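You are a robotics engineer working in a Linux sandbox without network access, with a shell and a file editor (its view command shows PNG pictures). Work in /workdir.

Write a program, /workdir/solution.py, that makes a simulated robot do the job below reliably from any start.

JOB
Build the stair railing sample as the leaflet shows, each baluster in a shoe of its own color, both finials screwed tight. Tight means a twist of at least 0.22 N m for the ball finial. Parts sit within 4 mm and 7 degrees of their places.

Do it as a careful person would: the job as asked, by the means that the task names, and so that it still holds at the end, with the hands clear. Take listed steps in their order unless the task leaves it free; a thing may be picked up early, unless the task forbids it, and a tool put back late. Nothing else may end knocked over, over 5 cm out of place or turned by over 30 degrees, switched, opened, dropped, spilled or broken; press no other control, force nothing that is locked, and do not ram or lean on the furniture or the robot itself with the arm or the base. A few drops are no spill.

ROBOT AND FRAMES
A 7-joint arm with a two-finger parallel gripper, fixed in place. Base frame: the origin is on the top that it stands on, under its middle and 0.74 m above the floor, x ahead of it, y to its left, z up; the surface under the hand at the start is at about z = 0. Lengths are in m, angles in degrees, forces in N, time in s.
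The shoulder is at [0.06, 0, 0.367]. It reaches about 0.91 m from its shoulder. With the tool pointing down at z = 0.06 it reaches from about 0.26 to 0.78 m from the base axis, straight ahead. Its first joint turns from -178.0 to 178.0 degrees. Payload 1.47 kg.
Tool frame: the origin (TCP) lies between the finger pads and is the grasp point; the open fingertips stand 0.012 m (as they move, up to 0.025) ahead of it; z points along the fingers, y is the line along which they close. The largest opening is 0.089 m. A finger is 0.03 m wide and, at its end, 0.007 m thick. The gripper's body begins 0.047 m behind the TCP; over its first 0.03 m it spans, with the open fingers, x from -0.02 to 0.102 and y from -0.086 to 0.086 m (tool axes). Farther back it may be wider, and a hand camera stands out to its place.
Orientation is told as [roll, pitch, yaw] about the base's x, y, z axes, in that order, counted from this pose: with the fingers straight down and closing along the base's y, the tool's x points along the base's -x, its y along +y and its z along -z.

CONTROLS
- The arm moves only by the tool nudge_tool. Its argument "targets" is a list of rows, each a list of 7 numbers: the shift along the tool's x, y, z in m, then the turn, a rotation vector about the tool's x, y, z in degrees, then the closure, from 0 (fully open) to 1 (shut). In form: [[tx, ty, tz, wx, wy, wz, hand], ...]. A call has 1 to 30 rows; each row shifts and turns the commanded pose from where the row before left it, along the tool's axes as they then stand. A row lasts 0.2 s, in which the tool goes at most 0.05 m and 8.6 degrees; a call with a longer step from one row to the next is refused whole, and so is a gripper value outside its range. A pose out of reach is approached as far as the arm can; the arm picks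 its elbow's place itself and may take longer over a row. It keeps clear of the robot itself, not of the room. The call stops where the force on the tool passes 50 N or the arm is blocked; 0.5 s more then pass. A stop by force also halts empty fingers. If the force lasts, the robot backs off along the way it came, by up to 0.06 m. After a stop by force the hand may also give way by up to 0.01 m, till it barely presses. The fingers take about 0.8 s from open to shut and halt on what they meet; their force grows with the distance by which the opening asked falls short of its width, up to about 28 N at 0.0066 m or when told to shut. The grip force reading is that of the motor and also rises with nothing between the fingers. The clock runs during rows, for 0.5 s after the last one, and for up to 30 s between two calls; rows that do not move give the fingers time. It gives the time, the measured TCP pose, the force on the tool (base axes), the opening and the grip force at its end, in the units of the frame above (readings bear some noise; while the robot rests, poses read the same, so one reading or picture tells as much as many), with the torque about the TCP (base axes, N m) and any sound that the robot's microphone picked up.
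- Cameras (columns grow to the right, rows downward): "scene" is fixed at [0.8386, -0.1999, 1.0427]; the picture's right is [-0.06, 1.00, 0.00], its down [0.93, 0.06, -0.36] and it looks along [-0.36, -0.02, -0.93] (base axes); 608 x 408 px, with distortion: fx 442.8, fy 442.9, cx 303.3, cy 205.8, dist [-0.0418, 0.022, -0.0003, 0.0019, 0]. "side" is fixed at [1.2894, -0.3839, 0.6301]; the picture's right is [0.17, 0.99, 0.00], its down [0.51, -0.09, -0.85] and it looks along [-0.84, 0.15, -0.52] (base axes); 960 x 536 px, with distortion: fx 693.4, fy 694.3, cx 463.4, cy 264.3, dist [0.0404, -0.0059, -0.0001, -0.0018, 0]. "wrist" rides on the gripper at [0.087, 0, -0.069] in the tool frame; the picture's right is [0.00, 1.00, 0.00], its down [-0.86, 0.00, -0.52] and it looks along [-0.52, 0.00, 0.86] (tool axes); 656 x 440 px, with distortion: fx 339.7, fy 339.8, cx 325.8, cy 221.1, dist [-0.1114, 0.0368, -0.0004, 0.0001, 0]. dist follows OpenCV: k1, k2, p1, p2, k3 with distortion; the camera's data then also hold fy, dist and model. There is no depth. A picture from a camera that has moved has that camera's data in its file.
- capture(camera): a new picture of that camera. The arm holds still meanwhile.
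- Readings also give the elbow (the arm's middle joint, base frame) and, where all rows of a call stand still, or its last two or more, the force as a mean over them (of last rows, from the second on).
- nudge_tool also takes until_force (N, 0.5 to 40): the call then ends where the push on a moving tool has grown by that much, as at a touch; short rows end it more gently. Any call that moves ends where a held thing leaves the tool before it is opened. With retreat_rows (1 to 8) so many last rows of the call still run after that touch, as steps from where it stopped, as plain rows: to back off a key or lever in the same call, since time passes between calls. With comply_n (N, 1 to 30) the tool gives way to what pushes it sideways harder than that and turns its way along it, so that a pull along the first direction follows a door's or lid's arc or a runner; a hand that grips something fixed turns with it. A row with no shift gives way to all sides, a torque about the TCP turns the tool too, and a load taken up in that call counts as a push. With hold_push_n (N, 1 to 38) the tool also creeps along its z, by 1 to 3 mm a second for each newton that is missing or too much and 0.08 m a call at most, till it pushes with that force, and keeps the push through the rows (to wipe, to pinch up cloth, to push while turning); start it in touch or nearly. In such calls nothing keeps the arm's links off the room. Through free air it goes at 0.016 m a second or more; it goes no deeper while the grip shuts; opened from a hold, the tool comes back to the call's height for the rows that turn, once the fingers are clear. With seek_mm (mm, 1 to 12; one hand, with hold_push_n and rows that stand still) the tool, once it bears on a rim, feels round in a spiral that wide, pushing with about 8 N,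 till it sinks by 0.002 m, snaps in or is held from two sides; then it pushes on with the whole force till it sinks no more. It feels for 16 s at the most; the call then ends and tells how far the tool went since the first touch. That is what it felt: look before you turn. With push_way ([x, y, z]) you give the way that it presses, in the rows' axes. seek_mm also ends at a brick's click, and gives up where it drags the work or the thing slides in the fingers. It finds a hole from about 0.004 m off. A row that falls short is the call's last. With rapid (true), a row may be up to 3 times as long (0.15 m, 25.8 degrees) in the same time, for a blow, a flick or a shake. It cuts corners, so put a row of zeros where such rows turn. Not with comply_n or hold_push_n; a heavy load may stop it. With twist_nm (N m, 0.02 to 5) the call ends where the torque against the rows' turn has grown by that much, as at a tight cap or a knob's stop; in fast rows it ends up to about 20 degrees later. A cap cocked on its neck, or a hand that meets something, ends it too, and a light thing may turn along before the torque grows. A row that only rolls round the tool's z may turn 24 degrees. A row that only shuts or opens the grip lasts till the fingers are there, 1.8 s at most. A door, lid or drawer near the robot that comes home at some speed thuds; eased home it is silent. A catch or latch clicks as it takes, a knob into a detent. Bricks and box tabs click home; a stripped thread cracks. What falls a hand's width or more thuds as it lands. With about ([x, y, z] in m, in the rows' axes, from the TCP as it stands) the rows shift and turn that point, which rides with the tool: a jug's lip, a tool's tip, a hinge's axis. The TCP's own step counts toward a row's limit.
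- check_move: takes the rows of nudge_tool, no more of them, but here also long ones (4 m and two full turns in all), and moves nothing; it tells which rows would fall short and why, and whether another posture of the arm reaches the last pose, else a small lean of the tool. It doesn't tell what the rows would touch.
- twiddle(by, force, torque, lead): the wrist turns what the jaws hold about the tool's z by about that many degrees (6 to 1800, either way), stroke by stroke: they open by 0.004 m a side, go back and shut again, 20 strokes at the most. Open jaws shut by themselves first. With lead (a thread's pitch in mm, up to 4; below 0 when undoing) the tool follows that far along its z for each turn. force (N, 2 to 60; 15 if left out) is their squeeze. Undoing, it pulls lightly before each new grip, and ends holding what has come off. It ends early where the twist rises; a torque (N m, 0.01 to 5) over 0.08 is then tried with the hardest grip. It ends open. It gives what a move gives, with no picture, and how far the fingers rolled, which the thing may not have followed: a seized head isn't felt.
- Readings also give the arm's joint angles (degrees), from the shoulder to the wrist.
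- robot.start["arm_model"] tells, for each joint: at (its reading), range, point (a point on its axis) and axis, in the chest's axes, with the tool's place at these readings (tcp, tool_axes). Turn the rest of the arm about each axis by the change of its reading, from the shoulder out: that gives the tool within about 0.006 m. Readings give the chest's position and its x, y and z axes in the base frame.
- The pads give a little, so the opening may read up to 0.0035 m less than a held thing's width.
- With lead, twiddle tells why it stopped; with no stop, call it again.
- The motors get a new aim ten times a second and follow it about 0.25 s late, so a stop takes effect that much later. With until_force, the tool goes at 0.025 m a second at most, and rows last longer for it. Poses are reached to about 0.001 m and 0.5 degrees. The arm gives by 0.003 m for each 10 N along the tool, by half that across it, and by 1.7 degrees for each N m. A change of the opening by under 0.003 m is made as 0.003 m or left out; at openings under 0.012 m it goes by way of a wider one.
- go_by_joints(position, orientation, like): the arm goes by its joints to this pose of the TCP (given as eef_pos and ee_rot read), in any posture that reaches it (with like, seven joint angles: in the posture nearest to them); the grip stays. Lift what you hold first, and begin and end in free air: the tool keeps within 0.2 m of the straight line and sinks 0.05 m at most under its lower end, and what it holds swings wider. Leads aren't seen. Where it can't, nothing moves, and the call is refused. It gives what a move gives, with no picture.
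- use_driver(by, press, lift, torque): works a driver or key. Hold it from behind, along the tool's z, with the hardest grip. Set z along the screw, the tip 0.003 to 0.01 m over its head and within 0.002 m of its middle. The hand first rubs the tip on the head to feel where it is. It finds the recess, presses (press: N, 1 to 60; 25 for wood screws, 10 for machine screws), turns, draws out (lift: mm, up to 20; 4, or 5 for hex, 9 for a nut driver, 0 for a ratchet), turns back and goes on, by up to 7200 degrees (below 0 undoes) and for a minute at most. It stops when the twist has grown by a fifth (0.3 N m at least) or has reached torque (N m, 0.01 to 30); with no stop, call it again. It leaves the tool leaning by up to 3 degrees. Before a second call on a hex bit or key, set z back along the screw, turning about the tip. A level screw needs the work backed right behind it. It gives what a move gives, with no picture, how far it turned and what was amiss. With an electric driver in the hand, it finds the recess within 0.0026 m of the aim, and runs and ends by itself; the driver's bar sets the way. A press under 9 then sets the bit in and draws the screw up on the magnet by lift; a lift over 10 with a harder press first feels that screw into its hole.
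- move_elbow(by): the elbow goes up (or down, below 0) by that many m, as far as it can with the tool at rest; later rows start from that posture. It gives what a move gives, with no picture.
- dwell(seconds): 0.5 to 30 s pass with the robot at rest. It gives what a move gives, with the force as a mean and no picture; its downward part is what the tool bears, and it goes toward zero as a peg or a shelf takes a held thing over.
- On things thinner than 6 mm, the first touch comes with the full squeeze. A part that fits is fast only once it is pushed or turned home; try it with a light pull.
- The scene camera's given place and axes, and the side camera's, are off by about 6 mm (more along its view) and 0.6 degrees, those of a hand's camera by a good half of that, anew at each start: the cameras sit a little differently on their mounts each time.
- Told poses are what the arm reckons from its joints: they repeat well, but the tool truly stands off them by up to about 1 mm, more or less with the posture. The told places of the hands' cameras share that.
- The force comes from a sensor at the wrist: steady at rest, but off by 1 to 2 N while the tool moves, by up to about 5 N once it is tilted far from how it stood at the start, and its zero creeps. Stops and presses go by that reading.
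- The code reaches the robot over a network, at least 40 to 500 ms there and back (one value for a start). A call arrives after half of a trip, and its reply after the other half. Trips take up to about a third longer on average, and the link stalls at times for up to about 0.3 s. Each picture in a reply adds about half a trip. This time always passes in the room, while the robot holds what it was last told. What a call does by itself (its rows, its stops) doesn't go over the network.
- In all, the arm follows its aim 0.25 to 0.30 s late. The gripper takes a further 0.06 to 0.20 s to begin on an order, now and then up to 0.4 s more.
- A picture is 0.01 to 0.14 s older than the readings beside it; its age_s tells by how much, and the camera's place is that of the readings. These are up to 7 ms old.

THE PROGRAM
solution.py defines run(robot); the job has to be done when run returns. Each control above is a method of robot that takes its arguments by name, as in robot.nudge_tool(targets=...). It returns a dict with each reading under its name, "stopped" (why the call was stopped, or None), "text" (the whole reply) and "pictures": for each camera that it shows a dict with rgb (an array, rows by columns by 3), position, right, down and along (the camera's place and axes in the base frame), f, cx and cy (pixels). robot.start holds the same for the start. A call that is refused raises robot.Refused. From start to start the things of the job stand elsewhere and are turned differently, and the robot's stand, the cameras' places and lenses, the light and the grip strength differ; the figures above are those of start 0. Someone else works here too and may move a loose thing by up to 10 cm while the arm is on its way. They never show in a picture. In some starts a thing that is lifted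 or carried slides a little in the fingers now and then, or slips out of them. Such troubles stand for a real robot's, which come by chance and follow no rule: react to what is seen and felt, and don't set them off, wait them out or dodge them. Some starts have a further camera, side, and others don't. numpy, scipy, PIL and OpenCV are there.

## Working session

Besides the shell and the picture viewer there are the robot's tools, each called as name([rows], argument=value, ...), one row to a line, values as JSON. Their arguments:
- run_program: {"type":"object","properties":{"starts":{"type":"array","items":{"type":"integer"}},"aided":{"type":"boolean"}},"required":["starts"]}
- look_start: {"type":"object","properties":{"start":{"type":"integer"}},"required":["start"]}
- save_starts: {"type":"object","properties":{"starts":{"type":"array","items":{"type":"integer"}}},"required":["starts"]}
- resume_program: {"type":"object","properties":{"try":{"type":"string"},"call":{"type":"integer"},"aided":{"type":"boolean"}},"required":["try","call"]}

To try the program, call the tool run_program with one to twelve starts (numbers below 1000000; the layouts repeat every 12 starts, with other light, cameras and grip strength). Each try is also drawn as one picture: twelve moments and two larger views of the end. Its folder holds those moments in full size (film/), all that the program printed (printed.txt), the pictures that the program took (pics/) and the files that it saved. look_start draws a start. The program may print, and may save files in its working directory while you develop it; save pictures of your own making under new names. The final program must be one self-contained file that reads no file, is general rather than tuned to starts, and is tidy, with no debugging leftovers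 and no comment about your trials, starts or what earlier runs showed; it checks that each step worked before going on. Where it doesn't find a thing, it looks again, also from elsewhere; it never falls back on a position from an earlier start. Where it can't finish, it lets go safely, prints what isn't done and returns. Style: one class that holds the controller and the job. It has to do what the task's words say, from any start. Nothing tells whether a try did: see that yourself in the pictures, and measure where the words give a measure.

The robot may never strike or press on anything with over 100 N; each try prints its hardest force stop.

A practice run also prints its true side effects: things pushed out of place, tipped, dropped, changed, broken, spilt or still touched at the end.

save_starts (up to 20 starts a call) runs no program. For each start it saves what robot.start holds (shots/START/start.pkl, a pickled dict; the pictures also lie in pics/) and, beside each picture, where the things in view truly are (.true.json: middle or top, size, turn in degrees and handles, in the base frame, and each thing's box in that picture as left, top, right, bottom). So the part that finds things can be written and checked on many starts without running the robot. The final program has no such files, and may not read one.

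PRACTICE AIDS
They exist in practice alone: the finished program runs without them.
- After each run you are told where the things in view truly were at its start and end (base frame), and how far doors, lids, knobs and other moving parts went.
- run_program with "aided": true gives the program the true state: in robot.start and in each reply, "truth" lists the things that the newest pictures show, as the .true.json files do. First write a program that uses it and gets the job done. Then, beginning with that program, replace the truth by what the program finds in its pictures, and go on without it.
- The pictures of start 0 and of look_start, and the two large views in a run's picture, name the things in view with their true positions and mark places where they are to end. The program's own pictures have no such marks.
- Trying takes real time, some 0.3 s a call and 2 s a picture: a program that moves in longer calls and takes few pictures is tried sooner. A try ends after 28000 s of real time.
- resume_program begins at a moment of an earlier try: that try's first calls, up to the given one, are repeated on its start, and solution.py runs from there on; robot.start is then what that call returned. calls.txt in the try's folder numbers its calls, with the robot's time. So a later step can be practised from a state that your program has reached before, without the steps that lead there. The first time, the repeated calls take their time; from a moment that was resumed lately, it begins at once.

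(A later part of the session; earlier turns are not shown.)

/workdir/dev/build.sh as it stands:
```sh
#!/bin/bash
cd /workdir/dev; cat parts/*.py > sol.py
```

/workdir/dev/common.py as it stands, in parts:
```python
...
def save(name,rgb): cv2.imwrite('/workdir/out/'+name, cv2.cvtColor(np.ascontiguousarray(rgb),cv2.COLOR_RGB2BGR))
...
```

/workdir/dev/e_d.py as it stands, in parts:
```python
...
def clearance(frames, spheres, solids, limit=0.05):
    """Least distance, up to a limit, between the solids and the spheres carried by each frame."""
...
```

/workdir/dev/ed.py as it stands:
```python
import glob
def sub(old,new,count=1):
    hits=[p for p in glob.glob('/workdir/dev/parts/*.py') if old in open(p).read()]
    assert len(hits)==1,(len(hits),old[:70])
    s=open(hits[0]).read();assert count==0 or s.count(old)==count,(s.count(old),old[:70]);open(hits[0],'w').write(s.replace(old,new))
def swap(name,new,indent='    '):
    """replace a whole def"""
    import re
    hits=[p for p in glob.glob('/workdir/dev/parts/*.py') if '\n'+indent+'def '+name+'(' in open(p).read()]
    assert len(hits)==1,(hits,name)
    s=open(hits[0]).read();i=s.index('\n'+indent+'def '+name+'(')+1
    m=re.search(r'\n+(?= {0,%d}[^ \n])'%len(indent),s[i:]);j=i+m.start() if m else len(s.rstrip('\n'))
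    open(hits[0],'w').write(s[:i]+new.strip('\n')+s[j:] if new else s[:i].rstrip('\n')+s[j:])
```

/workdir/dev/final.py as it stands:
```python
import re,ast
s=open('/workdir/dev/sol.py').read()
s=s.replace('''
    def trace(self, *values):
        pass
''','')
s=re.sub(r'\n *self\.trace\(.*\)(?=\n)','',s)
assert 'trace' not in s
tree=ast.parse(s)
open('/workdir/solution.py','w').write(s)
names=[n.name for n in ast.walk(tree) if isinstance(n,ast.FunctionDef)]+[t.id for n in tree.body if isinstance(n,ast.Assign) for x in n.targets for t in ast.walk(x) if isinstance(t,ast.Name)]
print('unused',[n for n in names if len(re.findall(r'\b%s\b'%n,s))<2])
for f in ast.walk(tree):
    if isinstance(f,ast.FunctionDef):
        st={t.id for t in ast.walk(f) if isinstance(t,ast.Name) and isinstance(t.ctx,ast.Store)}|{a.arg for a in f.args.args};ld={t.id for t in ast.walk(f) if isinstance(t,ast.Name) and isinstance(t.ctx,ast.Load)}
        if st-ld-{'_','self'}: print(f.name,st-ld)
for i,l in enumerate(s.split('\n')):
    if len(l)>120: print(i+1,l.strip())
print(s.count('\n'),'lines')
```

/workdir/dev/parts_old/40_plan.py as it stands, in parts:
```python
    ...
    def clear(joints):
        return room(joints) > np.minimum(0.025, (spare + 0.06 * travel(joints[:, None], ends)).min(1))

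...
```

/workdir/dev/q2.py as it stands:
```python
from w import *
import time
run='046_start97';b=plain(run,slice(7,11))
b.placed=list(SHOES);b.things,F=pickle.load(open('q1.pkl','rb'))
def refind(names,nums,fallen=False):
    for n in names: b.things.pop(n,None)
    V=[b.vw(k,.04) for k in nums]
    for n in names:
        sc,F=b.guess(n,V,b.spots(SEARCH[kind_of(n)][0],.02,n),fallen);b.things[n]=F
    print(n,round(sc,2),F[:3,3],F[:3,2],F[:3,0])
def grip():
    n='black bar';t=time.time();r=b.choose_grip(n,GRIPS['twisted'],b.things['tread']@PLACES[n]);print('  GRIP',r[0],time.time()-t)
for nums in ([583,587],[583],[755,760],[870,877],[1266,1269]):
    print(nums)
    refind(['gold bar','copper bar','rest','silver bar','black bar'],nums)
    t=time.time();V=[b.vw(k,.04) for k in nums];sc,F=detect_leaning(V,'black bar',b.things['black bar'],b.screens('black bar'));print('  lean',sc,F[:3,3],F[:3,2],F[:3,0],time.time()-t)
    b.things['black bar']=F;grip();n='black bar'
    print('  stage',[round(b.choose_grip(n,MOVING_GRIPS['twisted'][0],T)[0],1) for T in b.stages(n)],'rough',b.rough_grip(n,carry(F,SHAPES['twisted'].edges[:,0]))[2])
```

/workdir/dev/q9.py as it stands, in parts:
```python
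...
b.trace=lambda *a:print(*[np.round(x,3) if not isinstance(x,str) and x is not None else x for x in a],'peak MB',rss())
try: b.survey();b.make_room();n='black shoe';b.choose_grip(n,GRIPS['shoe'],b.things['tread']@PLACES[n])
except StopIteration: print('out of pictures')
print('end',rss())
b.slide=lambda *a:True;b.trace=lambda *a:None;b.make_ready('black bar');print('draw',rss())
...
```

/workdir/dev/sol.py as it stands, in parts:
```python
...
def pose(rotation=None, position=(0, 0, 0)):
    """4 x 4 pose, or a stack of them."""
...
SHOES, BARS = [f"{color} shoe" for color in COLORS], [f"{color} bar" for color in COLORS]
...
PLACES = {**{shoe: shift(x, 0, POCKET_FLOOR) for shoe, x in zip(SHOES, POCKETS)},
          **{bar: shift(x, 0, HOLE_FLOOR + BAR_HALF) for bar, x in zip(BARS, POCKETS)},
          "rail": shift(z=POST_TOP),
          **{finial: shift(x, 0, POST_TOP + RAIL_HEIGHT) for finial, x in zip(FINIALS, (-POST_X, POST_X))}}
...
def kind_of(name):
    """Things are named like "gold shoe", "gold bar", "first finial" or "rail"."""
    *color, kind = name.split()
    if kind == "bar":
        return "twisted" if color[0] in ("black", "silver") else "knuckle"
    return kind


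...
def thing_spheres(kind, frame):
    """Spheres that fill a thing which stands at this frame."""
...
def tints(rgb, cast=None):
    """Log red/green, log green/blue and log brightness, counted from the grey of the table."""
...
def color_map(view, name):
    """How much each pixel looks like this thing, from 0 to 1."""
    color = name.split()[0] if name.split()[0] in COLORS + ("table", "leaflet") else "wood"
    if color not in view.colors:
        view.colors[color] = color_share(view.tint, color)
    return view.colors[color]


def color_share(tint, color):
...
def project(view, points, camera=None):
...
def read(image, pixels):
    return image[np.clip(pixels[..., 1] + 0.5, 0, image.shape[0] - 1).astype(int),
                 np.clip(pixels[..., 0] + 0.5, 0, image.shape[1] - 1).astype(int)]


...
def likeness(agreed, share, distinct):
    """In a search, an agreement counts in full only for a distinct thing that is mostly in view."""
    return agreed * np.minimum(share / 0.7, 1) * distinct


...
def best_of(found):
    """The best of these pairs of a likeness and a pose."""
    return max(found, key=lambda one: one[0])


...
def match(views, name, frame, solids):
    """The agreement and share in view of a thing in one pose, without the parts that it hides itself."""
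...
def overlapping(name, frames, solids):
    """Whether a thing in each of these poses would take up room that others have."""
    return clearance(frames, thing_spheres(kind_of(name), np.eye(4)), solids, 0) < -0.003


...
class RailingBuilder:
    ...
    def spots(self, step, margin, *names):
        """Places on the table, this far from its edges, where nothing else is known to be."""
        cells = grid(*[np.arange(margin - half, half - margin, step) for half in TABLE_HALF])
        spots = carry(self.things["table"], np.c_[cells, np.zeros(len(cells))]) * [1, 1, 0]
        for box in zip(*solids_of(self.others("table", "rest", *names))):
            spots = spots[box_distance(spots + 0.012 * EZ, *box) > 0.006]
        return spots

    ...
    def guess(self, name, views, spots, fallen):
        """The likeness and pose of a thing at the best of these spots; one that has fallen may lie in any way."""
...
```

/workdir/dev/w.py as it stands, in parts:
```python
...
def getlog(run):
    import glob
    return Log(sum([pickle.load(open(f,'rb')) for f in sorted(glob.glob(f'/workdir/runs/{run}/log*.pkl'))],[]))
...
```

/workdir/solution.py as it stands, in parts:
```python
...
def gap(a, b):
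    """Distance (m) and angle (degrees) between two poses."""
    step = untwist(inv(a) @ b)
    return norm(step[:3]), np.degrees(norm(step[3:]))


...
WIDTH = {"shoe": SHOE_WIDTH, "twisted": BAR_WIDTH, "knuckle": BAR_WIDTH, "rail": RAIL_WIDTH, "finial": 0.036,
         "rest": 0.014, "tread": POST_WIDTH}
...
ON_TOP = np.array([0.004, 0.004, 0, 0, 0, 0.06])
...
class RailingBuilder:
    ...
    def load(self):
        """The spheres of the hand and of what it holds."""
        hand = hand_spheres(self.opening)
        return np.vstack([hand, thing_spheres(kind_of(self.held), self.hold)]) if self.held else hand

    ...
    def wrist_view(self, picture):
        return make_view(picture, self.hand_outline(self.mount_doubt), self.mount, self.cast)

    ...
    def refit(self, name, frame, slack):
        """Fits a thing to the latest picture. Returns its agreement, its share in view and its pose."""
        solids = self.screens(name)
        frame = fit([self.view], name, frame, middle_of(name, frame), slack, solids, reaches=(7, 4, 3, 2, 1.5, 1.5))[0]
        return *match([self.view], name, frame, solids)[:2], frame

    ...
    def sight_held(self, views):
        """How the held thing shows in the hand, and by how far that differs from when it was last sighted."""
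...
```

```bash
cd /workdir/dev; cat >> e_d.py <<'E'
swap('overlapping','''
def credit(name, frames, solids):
    """How much a part's likeness counts in each of these poses: less where it would take up room that others have."""
    if name not in PLACES:
        return 1
    return 1 - 0.35 * (clearance(frames, thing_spheres(kind_of(name), np.eye(4)), solids, 0) < -0.007)
''','')
sub('''    def credit(frames):
        """A pose that overlaps other things can only hint at a thing that leans on them."""
        return 1 - 0.55 * overlapping(name, frames, solids)

''','')
sub('shapes[count], solids)) * credit(frames)','shapes[count], solids)) * credit(name, frames, solids)')
sub('''        weight = credit(frame) if name in PLACES else 1
        found.append((weight * likeness(*match(views, name, frame, solids)) - doubt, frame))
''','''        found.append((likeness(*match(views, name, frame, solids)) * credit(name, frame, solids) - doubt, frame))
''')
sub('np.argsort((overlapping(name, frames, solids) | (floor < -0.003)) - scores)','np.argsort((floor < -0.003) - scores)')
sub('''    doubts = (0.05 if name in BARS else 0.2) + (clearance(np.array(frames), core, solids, 0) < -0.006)
    return best_of([(likeness(*match(views, name, one, solids)) - doubt, one) for one, doubt in zip(frames, doubts)])
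''','''    scores = [likeness(*match(views, name, one, solids)) * credit(name, one, solids) for one in frames]
    return max(scores) - (0.05 if name in BARS else 0.2), frames[np.argmax(scores)]
''')
sub('''    scores = score(pose(None, places) @ lying, 30)
''','''    scores = in_batches(lambda frames: score(frames, 30), pose(None, places) @ lying, 4000)
''')
sub('''    if len(spots) > 300:
        colored, seen = np.zeros((2, len(spots)))
        for view in masked:
            pixels = project(view, spots[:, None] + patch)
            shown = read(view.open, pixels)
            colored, seen = colored + (read(color_map(view, name), pixels) * shown).sum(1), seen + shown.sum(1)
        share = colored / (seen + 5)
''','''
    def colored_share(places):
        colored, seen = np.zeros((2, len(places)))
        for view in masked:
            pixels = project(view, places[:, None] + patch)
            shown = read(view.open, pixels)
            colored, seen = colored + (read(color_map(view, name), pixels) * shown).sum(1), seen + shown.sum(1)
        return colored / (seen + 5)

    if len(spots) > 300:
        share = in_batches(colored_share, spots, 3000)
''')
sub('''    """How much each pixel looks like this thing, from 0 to 1."""''','''    """How much each pixel looks like this thing, from 0 to 1. A view keeps only the map that was last asked for."""''')
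sub('''        view.colors[color] = color_share(view.tint, color)
''','''        view.colors.clear()
        view.colors[color] = color_share(np.float32(view.tint), color)
''')
sub('    return tint - grey, grey[:2]','    return np.float16(tint - grey), grey[:2]')
sub('''def make_view(picture''','''def smoothed(rgb):
    return cv2.GaussianBlur(np.float32(rgb), (0, 0), 0.6)


def make_view(picture''')
sub('''    rgb = cv2.GaussianBlur(picture["rgb"].astype(np.float32), (0, 0), 0.6)
    dx, dy = (cv2.Sobel(rgb, cv2.CV_32F, *order, scale=1 / 8) for order in ((1, 0), (0, 1)))
''','''    rgb = picture["rgb"]
    dx, dy = (cv2.Sobel(smoothed(rgb), cv2.CV_32F, *order, scale=1 / 8) for order in ((1, 0), (0, 1)))
''')
sub('''    view = SimpleNamespace(
        rgb=rgb, grain=cv2.GaussianBlur(np.dstack([xx - yy, 2 * xy]) / (xx + yy + 12)[..., None], (0, 0), 0.8),
''','''    grain = cv2.GaussianBlur(np.dstack([xx - yy, 2 * xy]) / (xx + yy + 12)[..., None], (0, 0), 0.8)
    view = SimpleNamespace(
        rgb=rgb, grain=np.float16(grain),
''')
sub('tints(picture["rgb"], cast)','tints(rgb, cast)')
sub('read(view.tint[..., 2], pixels) * seen,','np.float32(read(view.tint[..., 2], pixels)) * seen,')
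sub('light, seen = read(view.tint[..., 2], pixels),','light, seen = np.float32(read(view.tint[..., 2], pixels)),')
sub('''    profile = np.mean([cv2.remap(view.rgb, line''','''    rgb = smoothed(view.rgb)
    profile = np.mean([cv2.remap(rgb, line''')
sub('''    change = np.ptp([np.log(one.rgb[:, column - 4:column + 5] + 30) for one in views], axis=0).mean((1, 2))''','''    change = np.ptp([np.log(smoothed(one.rgb)[:, column - 4:column + 5] + 30) for one in views], axis=0).mean((1, 2))''')
sub('''            score, frame = self.guess(name, self.views[-12:], spots''','''            del self.views[:-12]
            score, frame = self.guess(name, self.views, spots''')
E
python3 e_d.py; sh build.sh; grep -n "def thing_spheres" -B22 -A6 sol.py | tail -32
sed -i "s/    b.things\['black bar'\]=F;grip();n='black bar'/    b.things['black bar']=F;n='black bar';print('  clear',{m:round(float(clearance(b.things[m],thing_spheres(kind_of(m),np.eye(4)),b.screens(m),0)),4) for m in BARS});continue/; s/for nums in (\[583,587\].*/for nums in ([605,611],[755,760],[870,877]):/" q2.py
sed -i "s/^try: b.survey()/import tracemalloc\ntry: b.survey()/; s/^print('end',rss())/print('end',rss());W=world_from_truth(layout(s),1);b.things['first finial']=W['left finial']/" q9.py
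OMP_NUM_THREADS=1 python3 q2.py > o1.txt 2>&1 & time OMP_NUM_THREADS=1 python3 q9.py 048_start108; wait; cat o1.txt
```

```text
249-    return (frames[..., None, :, :] @ SYMMETRIES[kind_of(name)]).reshape(-1, 4, 4)
250-
251-
252-def fingertip(opening):
253-    """How far the fingertips stand ahead of the TCP."""
254-    return np.sqrt(0.055 ** 2 - (opening / 2 - 0.0089) ** 2) - 0.030
255-
256-
257-def hand_spheres(opening):
258-    """Spheres (x, y, z, radius) that cover the gripper and its camera, in the tool's frame."""
259-    pad = [(x, 0.0035, z, 0.0035) for x in np.linspace(-0.012, 0.012, 4) for z in -np.arange(0.0035, 0.04, 0.008)]
260-    corners = [(x, y, 0, 0) for x in (-0.0155, 0.0155) for y in (0, 0.007)]
261-    back = [(x, 0.008, z, 0.005) for x in (-0.005, 0.005) for z in (-0.012, -0.022, -0.032)]
262-    link = [(0, 0.011, -0.046, 0.012), (0, 0.023, -0.056, 0.013), (0, 0.034, -0.068, 0.014)]
263-    finger = np.array(pad + corners + back + link) + [0, opening / 2, fingertip(opening), 0]
264-    body = [(0, y, -0.069, 0.022) for y in (-0.03, 0, 0.03)] + [
265-        (0, -0.018, -0.103, 0.036), (0, 0.018, -0.103, 0.036), (0, 0, -0.135, 0.044), (0, 0, -0.168, 0.052),
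266-        (-0.037, 0, -0.1, 0.023), (0.06, 0, -0.105, 0.02), (0.091, -0.008, -0.083, 0.026),
267-        (0.091, 0.008, -0.083, 0.026)]
268-    return np.vstack([finger, finger * [1, -1, 1, 1], body])
269-
270-
271:def thing_spheres(kind, frame):
272-    """Spheres that fill a thing which stands at this frame."""
273-    spheres = []
274-    for box in SOLIDS[kind]:
275-        radius = box[3:6].min()
276-        middles = grid(*[np.linspace(radius - h, h - radius, int(np.ceil(h / radius - 0.05))) for h in box[3:6]])
277-        spheres.append(np.c_[carry(frame, middles + box[:3]), np.full(len(middles), radius)])
import 126
guess leaflet 1.515 [ 0.332 -0.639 -0.   ] peak MB 137
guess tread 0.972 [ 0.359 -0.274  0.   ] peak MB 152
close tread 1.217 [ 0.355 -0.271  0.   ] peak MB 155
calibrated [ 0.003 -0.     0.006  0.001 -0.002 -0.007] 1.49 peak MB 178
guess rail 1.642 [ 0.574 -0.233  0.   ] peak MB 221
guess gold bar 1.467 [ 0.617 -0.541  0.018] peak MB 221
guess copper bar 1.192 [ 0.532 -0.479  0.018] peak MB 221
close copper bar 1.337 [ 0.532 -0.479  0.018] peak MB 221
guess rest 1.169 [ 0.594 -0.524  0.   ] peak MB 221
close rest 1.32 [ 0.593 -0.523  0.   ] peak MB 221
guess silver bar 1.754 [ 0.659 -0.571  0.018] peak MB 221
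guess black bar 1.72 [ 0.574 -0.51   0.018] peak MB 221
guess black shoe 1.655 [0.396 0.029 0.   ] peak MB 221
guess gold shoe 1.649 [ 0.246 -0.059  0.   ] peak MB 221
guess silver shoe 1.033 [ 0.317  0.054 -0.   ] peak MB 221
out of pictures
end 221
draw 221
rail 221
first finial 221
stage 221
stage 221
calibrated [-0.003 -0.002  0.002  0.004 -0.003 -0.   ] 1.493
[605, 611]
black bar 0.72 [ 0.671 -0.357  0.018] [0.998 0.065 0.   ] [-0.065  0.998  0.   ]
  lean 1.754980311689432 [ 0.671 -0.356  0.019] [ 0.988 -0.067 -0.14 ] [0.105 0.954 0.28 ] 11.395296335220337
  clear {'black bar': 0.0, 'gold bar': -0.0, 'silver bar': -0.0, 'copper bar': -0.0}
[755, 760]
black bar 0.58 [ 0.608 -0.403  0.018] [1.    0.009 0.   ] [-0.009  1.     0.   ]
  lean 1.141589542016552 [ 0.607 -0.403  0.018] [ 0.99  -0.037 -0.134] [-0.107  0.414 -0.904] 10.189994096755981
  clear {'black bar': -0.0001, 'gold bar': -0.0, 'silver bar': -0.0, 'copper bar': -0.0}
[870, 877]
black bar 1.17 [ 0.612 -0.466  0.018] [ 0.96 -0.28  0.  ] [0.28 0.96 0.  ]
  lean 1.3973396964335592 [ 0.612 -0.465  0.019] [ 0.953 -0.282 -0.114] [-0.304 -0.875 -0.376] 10.438241958618164
  clear {'black bar': 0.0, 'gold bar': -0.0, 'silver bar': -0.0, 'copper bar': -0.0}
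real	0m58.216s
user	0m57.306s
sys	0m0.567s
```

```bash
cd /workdir/dev; cat > q10.py <<'E'
from w import *
import types,glob,sol
old={};exec(''.join(open(f).read() for f in sorted(glob.glob('parts_048/*.py'))),old)
L=getlog('043_start92');B=[c(types.SimpleNamespace(start=load(92%12))) for c in (old['RailingBuilder'],sol.RailingBuilder)];V=[[],[]];D=[];E=[]
for i in range(15,len(L)):
    l=L[i];out=[];fits=[]
    for b,v in zip(B,V):
        b.things,b.held,b.hold,b.mount,b.cast,b.mount_doubt=dict(l['things']),l['held'],l['hold'],l['mount'],l['cast'],.002
        b.tool,b.joints,b.opening=l['tool'],l['joints'],l['opening'];b.view=b.wrist_view(l['p']);b.sighted=b.hold
        if 'tread' in b.things: fits.append(b.refit('tread',b.things['tread'],ON_TOP))
        if not b.held: v.clear();continue
        b.width=WIDTH[kind_of(b.held)];v.append(b.view);out.append(b.sight_held(v[2:] if len(v)==5 else v[-1:])[0])
    if out: D.append(gap(*out))
    if fits: E.append([abs(fits[0][0]-fits[1][0]),*gap(fits[0][2],fits[1][2])])
print(len(D),np.max(D,0),len(E),np.max(E,0))
E
OMP_NUM_THREADS=1 python3 q10.py; python3 final.py; cp -r parts parts_049; grep -nE "(^|\s)# " ../solution.py | grep -v "# ----" | cut -c1-150; grep -niE "trial|start [0-9]|earlier run|debug|open\(|pickle|truth" ../solution.py
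```

```text
130 [0. 0.] 242 [0.002 0.    0.   ]
unused ['run', '__init__']
2250 lines
191:SMALL = SHOES + FINIALS    # these bounce or roll far when they fall
193:# The parts in the leaflet's order, with their places in the frame of the tread.
199:# Rounded boxes in each thing's frame: middle, half sizes, radius of the edges[, degrees of slope].
221:# The turns under which a thing looks the same.
227:# Spheres that cover the arm: link, middle, radius.
419:# For each kind: its width between the fingers, and how far above its place it is lined up.
423:LIFT = 0.015                       # how far a thing is lifted straight up when it is taken
424:PLAY, LETTING_GO = 0.016, 0.008    # how much wider than a thing the fingers part before and after a grip
425:# The grips for putting a part in its place, for only moving it, and for sliding a thing on the table.
432:RAISING_GRIP = finial_grips([60])[0][1]    # a finial is laid down only where this grip can stand it up again
686:# How each thing can lie on a flat top, the degrees through which its heading ranges, and how unusual that is.
998:# For each kind: the spacing of the search, the height of its colored middle, and that patch's radius.
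1002:# How far a fit may shift and turn a thing that lies on a top, is held, or is seen from close by, and the camera.
1007:# How far a held thing is sought from where it last sat: across and along the line of sight, and in degrees.
1165:SURE, SEEN, LIKELY = 1.2, 0.7, 0.45    # likenesses: beyond doubt, enough from close by, worth a closer look
1166:EASY = 13                              # the cost up to which a grip is used as it is
1167:TIGHT = 0.33                           # N m, well above the twist that the job asks for
1168:ROOM = 0.0015                          # m, the least gap that a grip leaves to other things
1169:WALL_MARGIN = 0.012                    # m, the wall behind the table is taken to be this much nearer than it shows
1170:HEADROOM = 0.85                        # m, the hand stays below the room's cameras
1172:# For each kind: from how far above its place it is lowered by feel, and how far above it counts as seated.
1175:# For each kind: the ways in which it may be set down on the table, the best first.
1709:        # A small difference is the camera's bias, which stays the same while the thing is held.
1786:                return    # only a rail that has fallen over is stood on its end
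1863:            # It is too heavy to be turned in the fingers, so it is pulled by the post that has the longer way.
```

```bash
cd /workdir; wc -l solution.py; python3 -c "import ast;ast.parse(open('solution.py').read());print('ok')"; diff solution.py runs/048_start109/solution.py | head -150; free -m; nproc; ls runs | tail -15
```

```text
2250 solution.py
ok
59,63d58
< def in_batches(function, items, size):
<     """A function's results for all items, worked out about so many at a time to save memory."""
<     return np.concatenate([function(batch) for batch in np.array_split(items, len(items) // size + 1)])
< 
< 
301a297
>     flat = frames.reshape(-1, 4, 4)
304,314c300,306
< 
<     def least_of(batch):
<         middles, points = carry(batch, middle[None])[:, 0], carry(batch, spheres[:, :3])
<         least = np.full(len(batch), float(limit))
<         for box in zip(*solids):
<             near = (box_distance(middles, *box) - extent < least) & (least > -0.01)
<             if near.any():
<                 least[near] = np.minimum(least[near], (box_distance(points[near], *box) - spheres[:, 3]).min(1))
<         return least
< 
<     return in_batches(least_of, frames.reshape(-1, 4, 4), 100000 // len(spheres)).reshape(frames.shape[:-2])
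---
>     middles, points = carry(flat, middle[None])[:, 0], carry(flat, spheres[:, :3])
>     least = np.full(len(flat), limit)
>     for box in zip(*solids):
>         near = (box_distance(middles, *box) - extent < least) & (least > -0.01)
>         if near.any():
>             least[near] = np.minimum(least[near], (box_distance(points[near], *box) - spheres[:, 3]).min(1))
>     return least.reshape(frames.shape[:-2])
712c704
<     return np.float16(tint - grey), grey[:2]
---
>     return tint - grey, grey[:2]
720c712
<     """How much each pixel looks like this thing, from 0 to 1. A view keeps only the map that was last asked for."""
---
>     """How much each pixel looks like this thing, from 0 to 1."""
723,724c715
<         view.colors.clear()
<         view.colors[color] = color_share(np.float32(view.tint), color)
---
>         view.colors[color] = color_share(view.tint, color)
753,756d743
< def smoothed(rgb):
<     return cv2.GaussianBlur(np.float32(rgb), (0, 0), 0.6)
< 
< 
759,760c746,747
<     rgb = picture["rgb"]
<     dx, dy = (cv2.Sobel(smoothed(rgb), cv2.CV_32F, *order, scale=1 / 8) for order in ((1, 0), (0, 1)))
---
>     rgb = cv2.GaussianBlur(picture["rgb"].astype(np.float32), (0, 0), 0.6)
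>     dx, dy = (cv2.Sobel(rgb, cv2.CV_32F, *order, scale=1 / 8) for order in ((1, 0), (0, 1)))
762d748
<     grain = cv2.GaussianBlur(np.dstack([xx - yy, 2 * xy]) / (xx + yy + 12)[..., None], (0, 0), 0.8)
764c750
<         rgb=rgb, grain=np.float16(grain),
---
>         rgb=rgb, grain=cv2.GaussianBlur(np.dstack([xx - yy, 2 * xy]) / (xx + yy + 12)[..., None], (0, 0), 0.8),
768c754
<     view.tint, view.cast = tints(rgb, cast)
---
>     view.tint, view.cast = tints(picture["rgb"], cast)
848c834
<     light, count = np.float32(read(view.tint[..., 2], pixels)) * seen, seen.sum(2)
---
>     light, count = read(view.tint[..., 2], pixels) * seen, seen.sum(2)
859c845
<     light, seen = np.float32(read(view.tint[..., 2], pixels)), seen[:, 2:-2]
---
>     light, seen = read(view.tint[..., 2], pixels), seen[:, 2:-2]
908c894
<     scores = in_batches(lambda frames: score(frames, 30), pose(None, places) @ lying, 4000)
---
>     scores = score(pose(None, places) @ lying, 30)
946,947c932
<     rgb = smoothed(view.rgb)
<     profile = np.mean([cv2.remap(rgb, line[..., 0], line[..., 1], cv2.INTER_CUBIC) for line in lines], 0)
---
>     profile = np.mean([cv2.remap(view.rgb, line[..., 0], line[..., 1], cv2.INTER_CUBIC) for line in lines], 0)
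1050,1054c1035,1037
< def credit(name, frames, solids):
<     """How much a part's likeness counts in each of these poses: less where it would take up room that others have."""
<     if name not in PLACES:
<         return 1
<     return 1 - 0.35 * (clearance(frames, thing_spheres(kind_of(name), np.eye(4)), solids, 0) < -0.007)
---
> def overlapping(name, frames, solids):
>     """Whether a thing in each of these poses would take up room that others have."""
>     return clearance(frames, thing_spheres(kind_of(name), np.eye(4)), solids, 0) < -0.003
1062,1064c1045,1046
< 
<     def colored_share(places):
<         colored, seen = np.zeros((2, len(places)))
---
>     if len(spots) > 300:
>         colored, seen = np.zeros((2, len(spots)))
1066c1048
<             pixels = project(view, places[:, None] + patch)
---
>             pixels = project(view, spots[:, None] + patch)
1069,1072c1051
<         return colored / (seen + 5)
< 
<     if len(spots) > 300:
<         share = in_batches(colored_share, spots, 3000)
---
>         share = colored / (seen + 5)
1078a1058,1061
>     def credit(frames):
>         """A pose that overlaps other things can only hint at a thing that leans on them."""
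>         return 1 - 0.55 * overlapping(name, frames, solids)
> 
1082c1065
<         return likeness(*agreement(views, name, frames, shapes[count], solids)) * credit(name, frames, solids)
---
>         return likeness(*agreement(views, name, frames, shapes[count], solids)) * credit(frames)
1091c1074,1075
<         found.append((likeness(*match(views, name, frame, solids)) * credit(name, frame, solids) - doubt, frame))
---
>         weight = credit(frame) if name in PLACES else 1
>         found.append((weight * likeness(*match(views, name, frame, solids)) - doubt, frame))
1107c1091
<         frames = frames[np.argsort((floor < -0.003) - scores)[:keep]]
---
>         frames = frames[np.argsort((overlapping(name, frames, solids) | (floor < -0.003)) - scores)[:keep]]
1109,1110c1093,1094
<     scores = [likeness(*match(views, name, one, solids)) * credit(name, one, solids) for one in frames]
<     return max(scores) - (0.05 if name in BARS else 0.2), frames[np.argmax(scores)]
---
>     doubts = (0.05 if name in BARS else 0.2) + (clearance(np.array(frames), core, solids, 0) < -0.006)
>     return best_of([(likeness(*match(views, name, one, solids)) - doubt, one) for one, doubt in zip(frames, doubts)])
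1153c1137
<     change = np.ptp([np.log(smoothed(one.rgb)[:, column - 4:column + 5] + 30) for one in views], axis=0).mean((1, 2))
---
>     change = np.ptp([np.log(one.rgb[:, column - 4:column + 5] + 30) for one in views], axis=0).mean((1, 2))
1479,1480c1463
<             del self.views[:-12]
<             score, frame = self.guess(name, self.views, spots[due <= attempt], fallen or attempt > 1)
---
>             score, frame = self.guess(name, self.views[-12:], spots[due <= attempt], fallen or attempt > 1)
               total        used        free      shared  buff/cache   available
Mem:            3984         394        3367          13         461        3590
Swap:              0           0           0
2
046_start96
046_start97
047_start97
048_start108
048_start109
048_start110
048_start111
048_start112
048_start113
048_start114
048_start115
048_start116
048_start117
048_start118
048_start119
```

run_program(starts=[120,121,122,123,124,125])

```text
start 120: the program ran to its end; ended at 1812 s after 842 calls; force stops 0; side effects: none; picture: runs/049_start120/film.png
truly, at the start (base frame, m): black baluster shoe middle [0.394, 0.029, 0.01], turned -143.0 degrees; black twisted baluster middle [0.573, -0.509, 0.018], turned 144.0 degrees; gold baluster shoe middle [0.244, -0.059, 0.01], turned 163.0 degrees; gold knuckle baluster middle [0.615, -0.54, 0.018], turned 144.0 degrees; silver baluster shoe middle [0.315, 0.054, 0.01], turned -40.0 degrees; silver twisted baluster middle [0.658, -0.57, 0.018], turned 144.0 degrees; copper baluster shoe middle [0.381, -0.059, 0.01], turned -144.0 degrees; copper knuckle baluster middle [0.531, -0.479, 0.018], turned 144.0 degrees; oak handrail middle [0.572, -0.232, 0.014], turned -52.0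 degrees; ball finial middle [0.403, -0.16, 0.018], turned 27.0 degrees; ball finial middle [0.14, -0.349, 0.018], turned -165.0 degrees; stair tread middle [0.356, -0.272, 0.098], turned 131.0 degrees; railing leaflet middle [0.34, -0.64, 0.133], turned 133.0 degrees
truly, at the end (base frame, m): black baluster shoe middle [0.411, -0.336, 0.037], turned -139.0 degrees; black twisted baluster middle [0.411, -0.335, 0.088], turned -49.0 degrees; gold baluster shoe middle [0.375, -0.294, 0.037], turned 131.0 degrees; gold knuckle baluster middle [0.375, -0.293, 0.088], turned -49.0 degrees; silver baluster shoe middle [0.338, -0.251, 0.037], turned -49.0 degrees; silver twisted baluster middle [0.338, -0.251, 0.088], turned -49.0 degrees; copper baluster shoe middle [0.302, -0.209, 0.037], turned -139.0 degrees; copper knuckle baluster middle [0.302, -0.209, 0.088], turned -49.0 degrees; oak handrail middle [0.357, -0.272, 0.17], turned -49.0 degrees; ball finial middle [0.449, -0.38, 0.208], turned -32.0 degrees; ball finial middle [0.264, -0.164, 0.208], turned 55.0 degrees; stair tread middle [0.356, -0.272, 0.098], turned 131.0 degrees
Trouble: the rail is not where it was.
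The railing is built.

start 121: the program ran to its end; ended at 2068 s after 1115 calls; force stops 0; side effects: none; picture: runs/049_start121/film.png
truly, at the start (base frame, m): black baluster shoe middle [0.529, -0.011, 0.01], turned -3.0 degrees; black twisted baluster middle [0.627, -0.449, 0.018], turned 151.0 degrees; gold baluster shoe middle [0.504, 0.044, 0.01], turned 110.0 degrees; gold knuckle baluster middle [0.672, -0.474, 0.018], turned 151.0 degrees; silver baluster shoe middle [0.198, 0.044, 0.01], turned 21.0 degrees; silver twisted baluster middle [0.718, -0.499, 0.018], turned 151.0 degrees; copper baluster shoe middle [0.649, -0.094, 0.01], turned -56.0 degrees; copper knuckle baluster middle [0.581, -0.424, 0.018], turned 151.0 degrees; oak handrail middle [0.544, -0.138, 0.014], turned 128.0 degrees; ball finial middle [0.379, 0.129, 0.018], turned 135.0 degrees; ball finial middle [0.295, -0.311, 0.018], turned -61.0 degrees
truly, at the end (base frame, m): 
Trouble: the silver shoe cannot be put there as it is held.
Trouble: the silver shoe is not where it was.
Trouble: the silver shoe is not where it was.
Trouble: the arm was stopped on its way.
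The railing is built.

start 122: the program ran to its end; ended at 1606 s after 780 calls; force stops 0; side effects: none; picture: runs/049_start122/film.png
truly, at the start (base frame, m): black baluster shoe middle [0.299, 0.154, 0.01], turned -21.0 degrees; black twisted baluster middle [0.671, -0.425, 0.018], turned 175.0 degrees; gold baluster shoe middle [0.373, 0.099, 0.01], turned -49.0 degrees; gold knuckle baluster middle [0.723, -0.429, 0.018], turned 175.0 degrees; silver baluster shoe middle [0.334, 0.017, 0.01], turned -114.0 degrees; silver twisted baluster middle [0.775, -0.433, 0.018], turned 175.0 degrees; copper baluster shoe middle [0.249, 0.087, 0.01], turned 72.0 degrees; copper knuckle baluster middle [0.62, -0.421, 0.018], turned 175.0 degrees; oak handrail middle [0.551, -0.017, 0.014], turned -57.0 degrees; ball finial middle [0.198, 0.203, 0.018], turned 89.0 degrees; ball finial middle [0.236, -0.116, 0.018], turned 75.0 degrees; square soap bottle middle [-0.046, 0.426, 0.045], turned 137.0 degrees
truly, at the end (base frame, m): black baluster shoe middle [0.519, -0.231, 0.037], turned 47.0 degrees; black twisted baluster middle [0.519, -0.231, 0.088], turned -43.0 degrees; gold baluster shoe middle [0.478, -0.193, 0.037], turned -43.0 degrees; gold knuckle baluster middle [0.478, -0.193, 0.088], turned -43.0 degrees; silver baluster shoe middle [0.437, -0.155, 0.037], turned 137.0 degrees; silver twisted baluster middle [0.437, -0.155, 0.088], turned 137.0 degrees; copper baluster shoe middle [0.395, -0.117, 0.037], turned 47.0 degrees; copper knuckle baluster middle [0.395, -0.117, 0.088], turned 137.0 degrees; oak handrail middle [0.458, -0.174, 0.17], turned -43.0 degrees; ball finial middle [0.561, -0.27, 0.208], turned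 -102.0 degrees; ball finial middle [0.353, -0.077, 0.208], turned -86.0 degrees; stair tread middle [0.457, -0.174, 0.098], turned 137.0 degrees; railing leaflet middle [0.459, -0.574, 0.133], turned 142.0 degrees
Trouble: the silver bar did not go into its place.
The railing is built.

start 123: the program ran to its end; ended at 1609 s after 760 calls; force stops 0; side effects: none; picture: runs/049_start123/film.png
truly, at the start (base frame, m): black baluster shoe middle [0.427, 0.128, 0.01], turned 135.0 degrees; black twisted baluster middle [0.701, -0.384, 0.018], turned 113.0 degrees; gold baluster shoe middle [0.331, 0.199, 0.01], turned 160.0 degrees; gold knuckle baluster middle [0.721, -0.432, 0.018], turned 113.0 degrees; silver baluster shoe middle [0.554, -0.025, 0.01], turned -143.0 degrees; silver twisted baluster middle [0.741, -0.48, 0.018], turned 113.0 degrees; copper baluster shoe middle [0.471, 0.044, 0.01], turned -18.0 degrees; copper knuckle baluster middle [0.681, -0.336, 0.018], turned 113.0 degrees; oak handrail middle [0.548, -0.113, 0.014], turned 138.0 degrees; ball finial middle [0.254, -0.166, 0.018], turned 19.0 degrees; ball finial middle [0.223, 0.084, 0.018], turned 95.0 degrees; stair tread middle [0.468, -0.195, 0.098], turned 137.0 degrees
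truly, at the end (base frame, m): 
The railing is built.

start 124: the program ran to its end; ended at 1422 s after 724 calls; force stops 0; side effects: none; picture: runs/049_start124/film.png
truly, at the start (base frame, m): black baluster shoe middle [0.204, 0.076, 0.01], turned -95.0 degrees; black twisted baluster middle [0.595, -0.511, 0.018], turned 104.0 degrees; gold baluster shoe middle [0.231, -0.068, 0.01], turned -166.0 degrees; gold knuckle baluster middle [0.607, -0.561, 0.018], turned 104.0 degrees; silver baluster shoe middle [0.372, -0.017, 0.01], turned 97.0 degrees; silver twisted baluster middle [0.62, -0.612, 0.018], turned 104.0 degrees; copper baluster shoe middle [0.364, 0.128, 0.01], turned -5.0 degrees; copper knuckle baluster middle [0.583, -0.46, 0.018], turned 104.0 degrees; oak handrail middle [0.581, -0.206, 0.014], turned 127.0 degrees; ball finial middle [0.248, -0.279, 0.018], turned 114.0 degrees; ball finial middle [0.187, -0.336, 0.018], turned 24.0 degrees; stair tread middle [0.4, -0.227, 0.098], turned 130.0 degrees
truly, at the end (base frame, m): 
Trouble: there is no clear way to the gold shoe.
The railing is built.

start 125: the program ran to its end; ended at 1593 s after 828 calls; force stops 0; side effects: none; picture: runs/049_start125/film.png
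truly, at the start (base frame, m): black baluster shoe middle [0.335, 0.115, 0.01], turned -101.0 degrees; black twisted baluster middle [0.584, -0.488, 0.018], turned 157.0 degrees; gold baluster shoe middle [0.162, -0.306, 0.01], turned 10.0 degrees; gold knuckle baluster middle [0.632, -0.508, 0.018], turned 157.0 degrees; silver baluster shoe middle [0.325, 0.043, 0.01], turned 8.0 degrees; silver twisted baluster middle [0.68, -0.528, 0.018], turned 157.0 degrees; copper baluster shoe middle [0.217, -0.215, 0.01], turned 141.0 degrees; copper knuckle baluster middle [0.536, -0.468, 0.018], turned 157.0 degrees; oak handrail middle [0.482, -0.121, 0.014], turned 148.0 degrees; ball finial middle [0.206, -0.014, 0.018], turned 45.0 degrees; ball finial middle [0.249, 0.135, 0.018], turned -13.0 degrees; stair tread middle [0.401, -0.255, 0.098], turned 136.0 degrees
truly, at the end (base frame, m): black baluster shoe middle [0.46, -0.314, 0.037], turned 46.0 degrees; black twisted baluster middle [0.461, -0.315, 0.088], turned -44.0 degrees; gold baluster shoe middle [0.42, -0.275, 0.037], turned 46.0 degrees; gold knuckle baluster middle [0.42, -0.275, 0.088], turned -44.0 degrees; silver baluster shoe middle [0.38, -0.236, 0.037], turned 45.0 degrees; silver twisted baluster middle [0.38, -0.236, 0.088], turned -44.0 degrees; copper baluster shoe middle [0.34, -0.197, 0.037], turned -134.0 degrees; copper knuckle baluster middle [0.34, -0.197, 0.088], turned -44.0 degrees; oak handrail middle [0.4, -0.255, 0.17], turned 136.0 degrees; ball finial middle [0.299, -0.156, 0.208], turned 79.0 degrees; ball finial middle [0.502, -0.355, 0.208], turned -56.0 degrees; stair tread middle [0.4, -0.255, 0.098], turned 136.0 degrees; railing leaflet middle [0.338, -0.586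, 0.133], turned 128.0 degrees
The railing is built.
```

```bash
cd /workdir; ls runs | tail -7; cmp solution.py runs/049_start120/solution.py && echo same; python3 -c "
from PIL import Image
import numpy as np
ims=[np.array(Image.open(f'runs/049_start{s}/film.png').convert('RGB')) for s in (121,123,124)]
print([i.shape for i in ims])
Image.fromarray(np.vstack([i[400:] for i in ims])).save('out/a.png')
"; cat runs/049_start121/printed.txt; grep -n -i 'stop' runs/049_start121/calls.txt | head -40
```

```text
048_start119
049_start120
049_start121
049_start122
049_start123
049_start124
049_start125
same
[(1000, 1280, 3), (1000, 1280, 3), (1000, 1280, 3)]
Trouble: the silver shoe cannot be put there as it is held.
Trouble: the silver shoe is not where it was.
Trouble: the silver shoe is not where it was.
Trouble: the arm was stopped on its way.
The railing is built.
```

View /workdir/out/a.png

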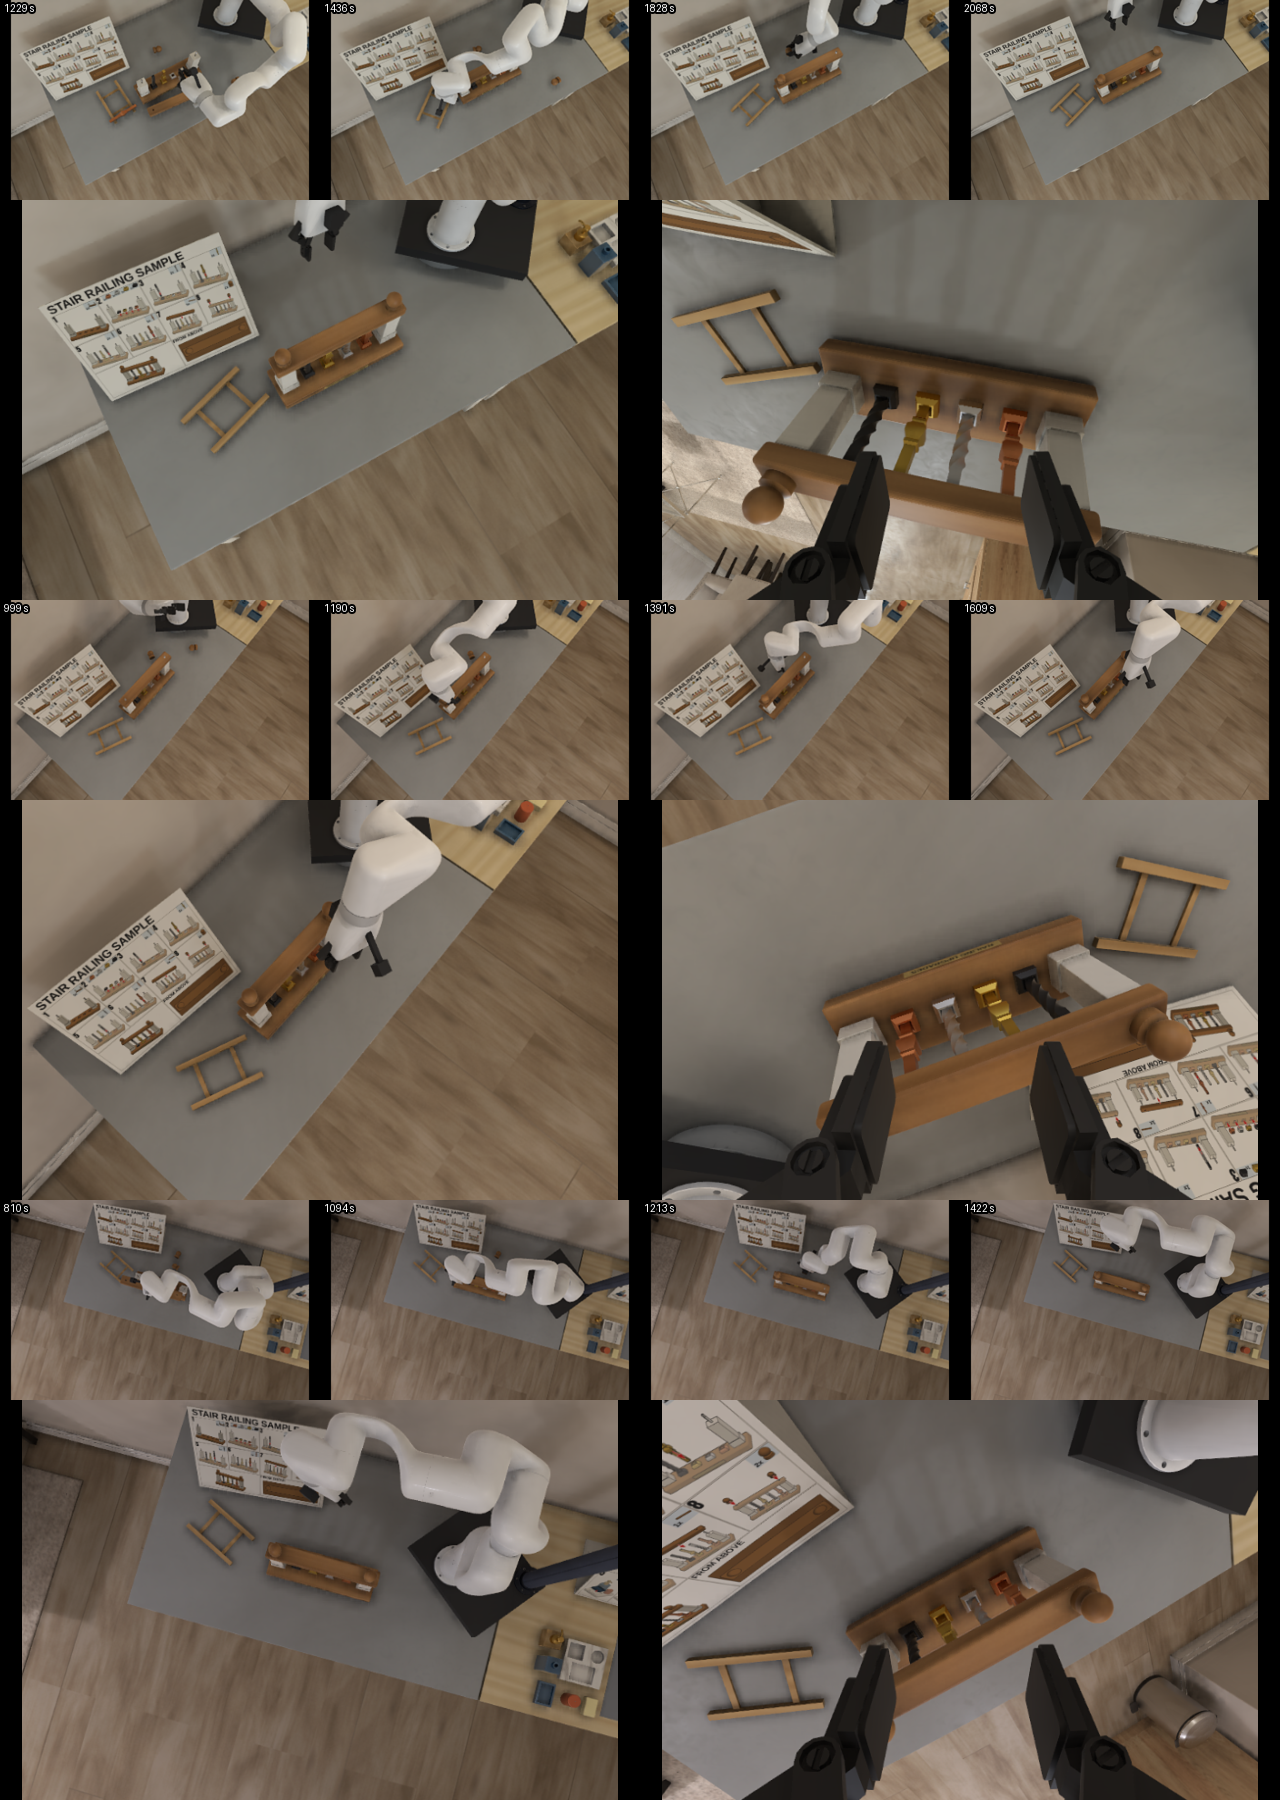

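```bash
cd /workdir; ls -la --time-style=full-iso runs/049_start121 | head -20; cat dev/cp.py; head -5 runs/049_start121/calls.txt; tail -12 runs/049_start123/calls.txt | cut -c1-200; ls runs/049_start123/pics | tail -8; grep -n "stopped on its way" -B25 -A6 solution.py
```

```text
total 1428
drwxr-xr-x   4 agent agent    4096 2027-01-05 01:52:11.103229652 +0000 .
drwxr-xr-x 135 agent agent    4096 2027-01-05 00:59:37.075114375 +0000 ..
-rw-r--r--   1 agent agent   25995 1970-01-01 00:00:00.000000000 +0000 calls.txt
drwxr-xr-x   2 agent agent    4096 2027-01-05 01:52:11.019229649 +0000 film
-rw-r--r--   1 agent agent 1275567 1970-01-01 00:00:00.000000000 +0000 film.png
drwxr-xr-x   2 agent agent   16384 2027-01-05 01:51:05.537556444 +0000 pics
-rw-r--r--   1 agent agent     215 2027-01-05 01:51:05.575227257 +0000 printed.txt
-rw-r--r--   1 agent agent  121880 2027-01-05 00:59:22.436528793 +0000 solution.py
import sys
from w import run_nums
# cp.py RUN from to : calls with picture numbers
run=sys.argv[1];nums=iter(run_nums(run)[1:]);out=[]
for l in open(f'/workdir/runs/{run}/calls.txt'):
    w=l.split()
    if not w[0].isdigit(): continue
    t='%s:%s'%(w[0],w[3][0]) if w[3]!='capture' else '%s:[%d]@%.0f'%(w[0],next(nums),float(w[1]))
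    if int(sys.argv[2])<=int(w[0])<=int(sys.argv[3]): out.append(t)
print(' '.join(out))
1 2.9 s go_by_joints
2 4.6 s go_by_joints
3 6.3 s go_by_joints
4 7.2 s nudge_tool
5 7.3 s capture
748 1568.3 s twiddle
749 1594.0 s twiddle
750 1595.2 s nudge_tool
751 1597.7 s nudge_tool
752 1598.0 s capture
753 1600.6 s go_by_joints
754 1602.9 s go_by_joints
755 1603.9 s nudge_tool
756 1604.2 s capture
757 1607.0 s go_by_joints
758 1608.8 s nudge_tool
759 1609.0 s capture
792_wrist.json
792_wrist.png
809_wrist.json
809_wrist.png
813_wrist.json
813_wrist.png
816_wrist.json
816_wrist.png
1285-            if kept or np.less(gap(self.tool, forward(goal)[0]), [0.01, 3]).all():
1286-                self.nudge([STILL])
1287-                return True
1288-        self.balks.append(goal)
1289-        return False
1290-
1291-    def swing(self, start, end):
1292-        """A straight joint move, in halves where it is too curved for one call. Tells whether the arm kept to it.
1293-
1294-        A part is carried slowly, since one that slipped out would roll on at the speed of the hand.
1295-        """
1296-        tools, span = forward(np.linspace(start, end, 5)[1:])[0], np.abs(end - start).max()
1297-        angles = Rotation.from_matrix(tools[-1, :3, :3] @ DOWN[:3, :3].T).as_euler("xyz", degrees=True)
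1298-        if near_chord(start, end) and (span < 0.6 or not self.held):
1299-            stopped = self.glide(*tools, pace=0.016) if self.held else None
1300-            try:
1301-                if not stopped and np.abs(self.joints - end).max() > (0.06 if self.held else 0.002):
1302-                    stopped = self.note(self.robot.go_by_joints(
1303-                        position=tools[-1, :3, 3].tolist(), orientation=angles.tolist(), like=np.degrees(end).tolist()))
1304-            except self.robot.Refused:
1305-                if span > 0.25 and not self.held:
1306-                    return self.swing(start, (start + end) / 2) and self.swing((start + end) / 2, end)
1307-                stopped = self.glide(tools[-1])
1308-            if self.slipped() or stopped and "robot's body" not in stopped:
1309-                self.lose_around(None, self.tool[:3, 3])
1310:                raise RuntimeError("the arm was stopped on its way")
1311-            return not stopped and np.abs(self.joints - end).max() < 0.5
1312-        return self.swing(start, (start + end) / 2) and self.swing((start + end) / 2, end)
1313-
1314-    # ------------------------------------------------------------ seeing
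1315-
1316-    def hand_outline(self, margin):
```

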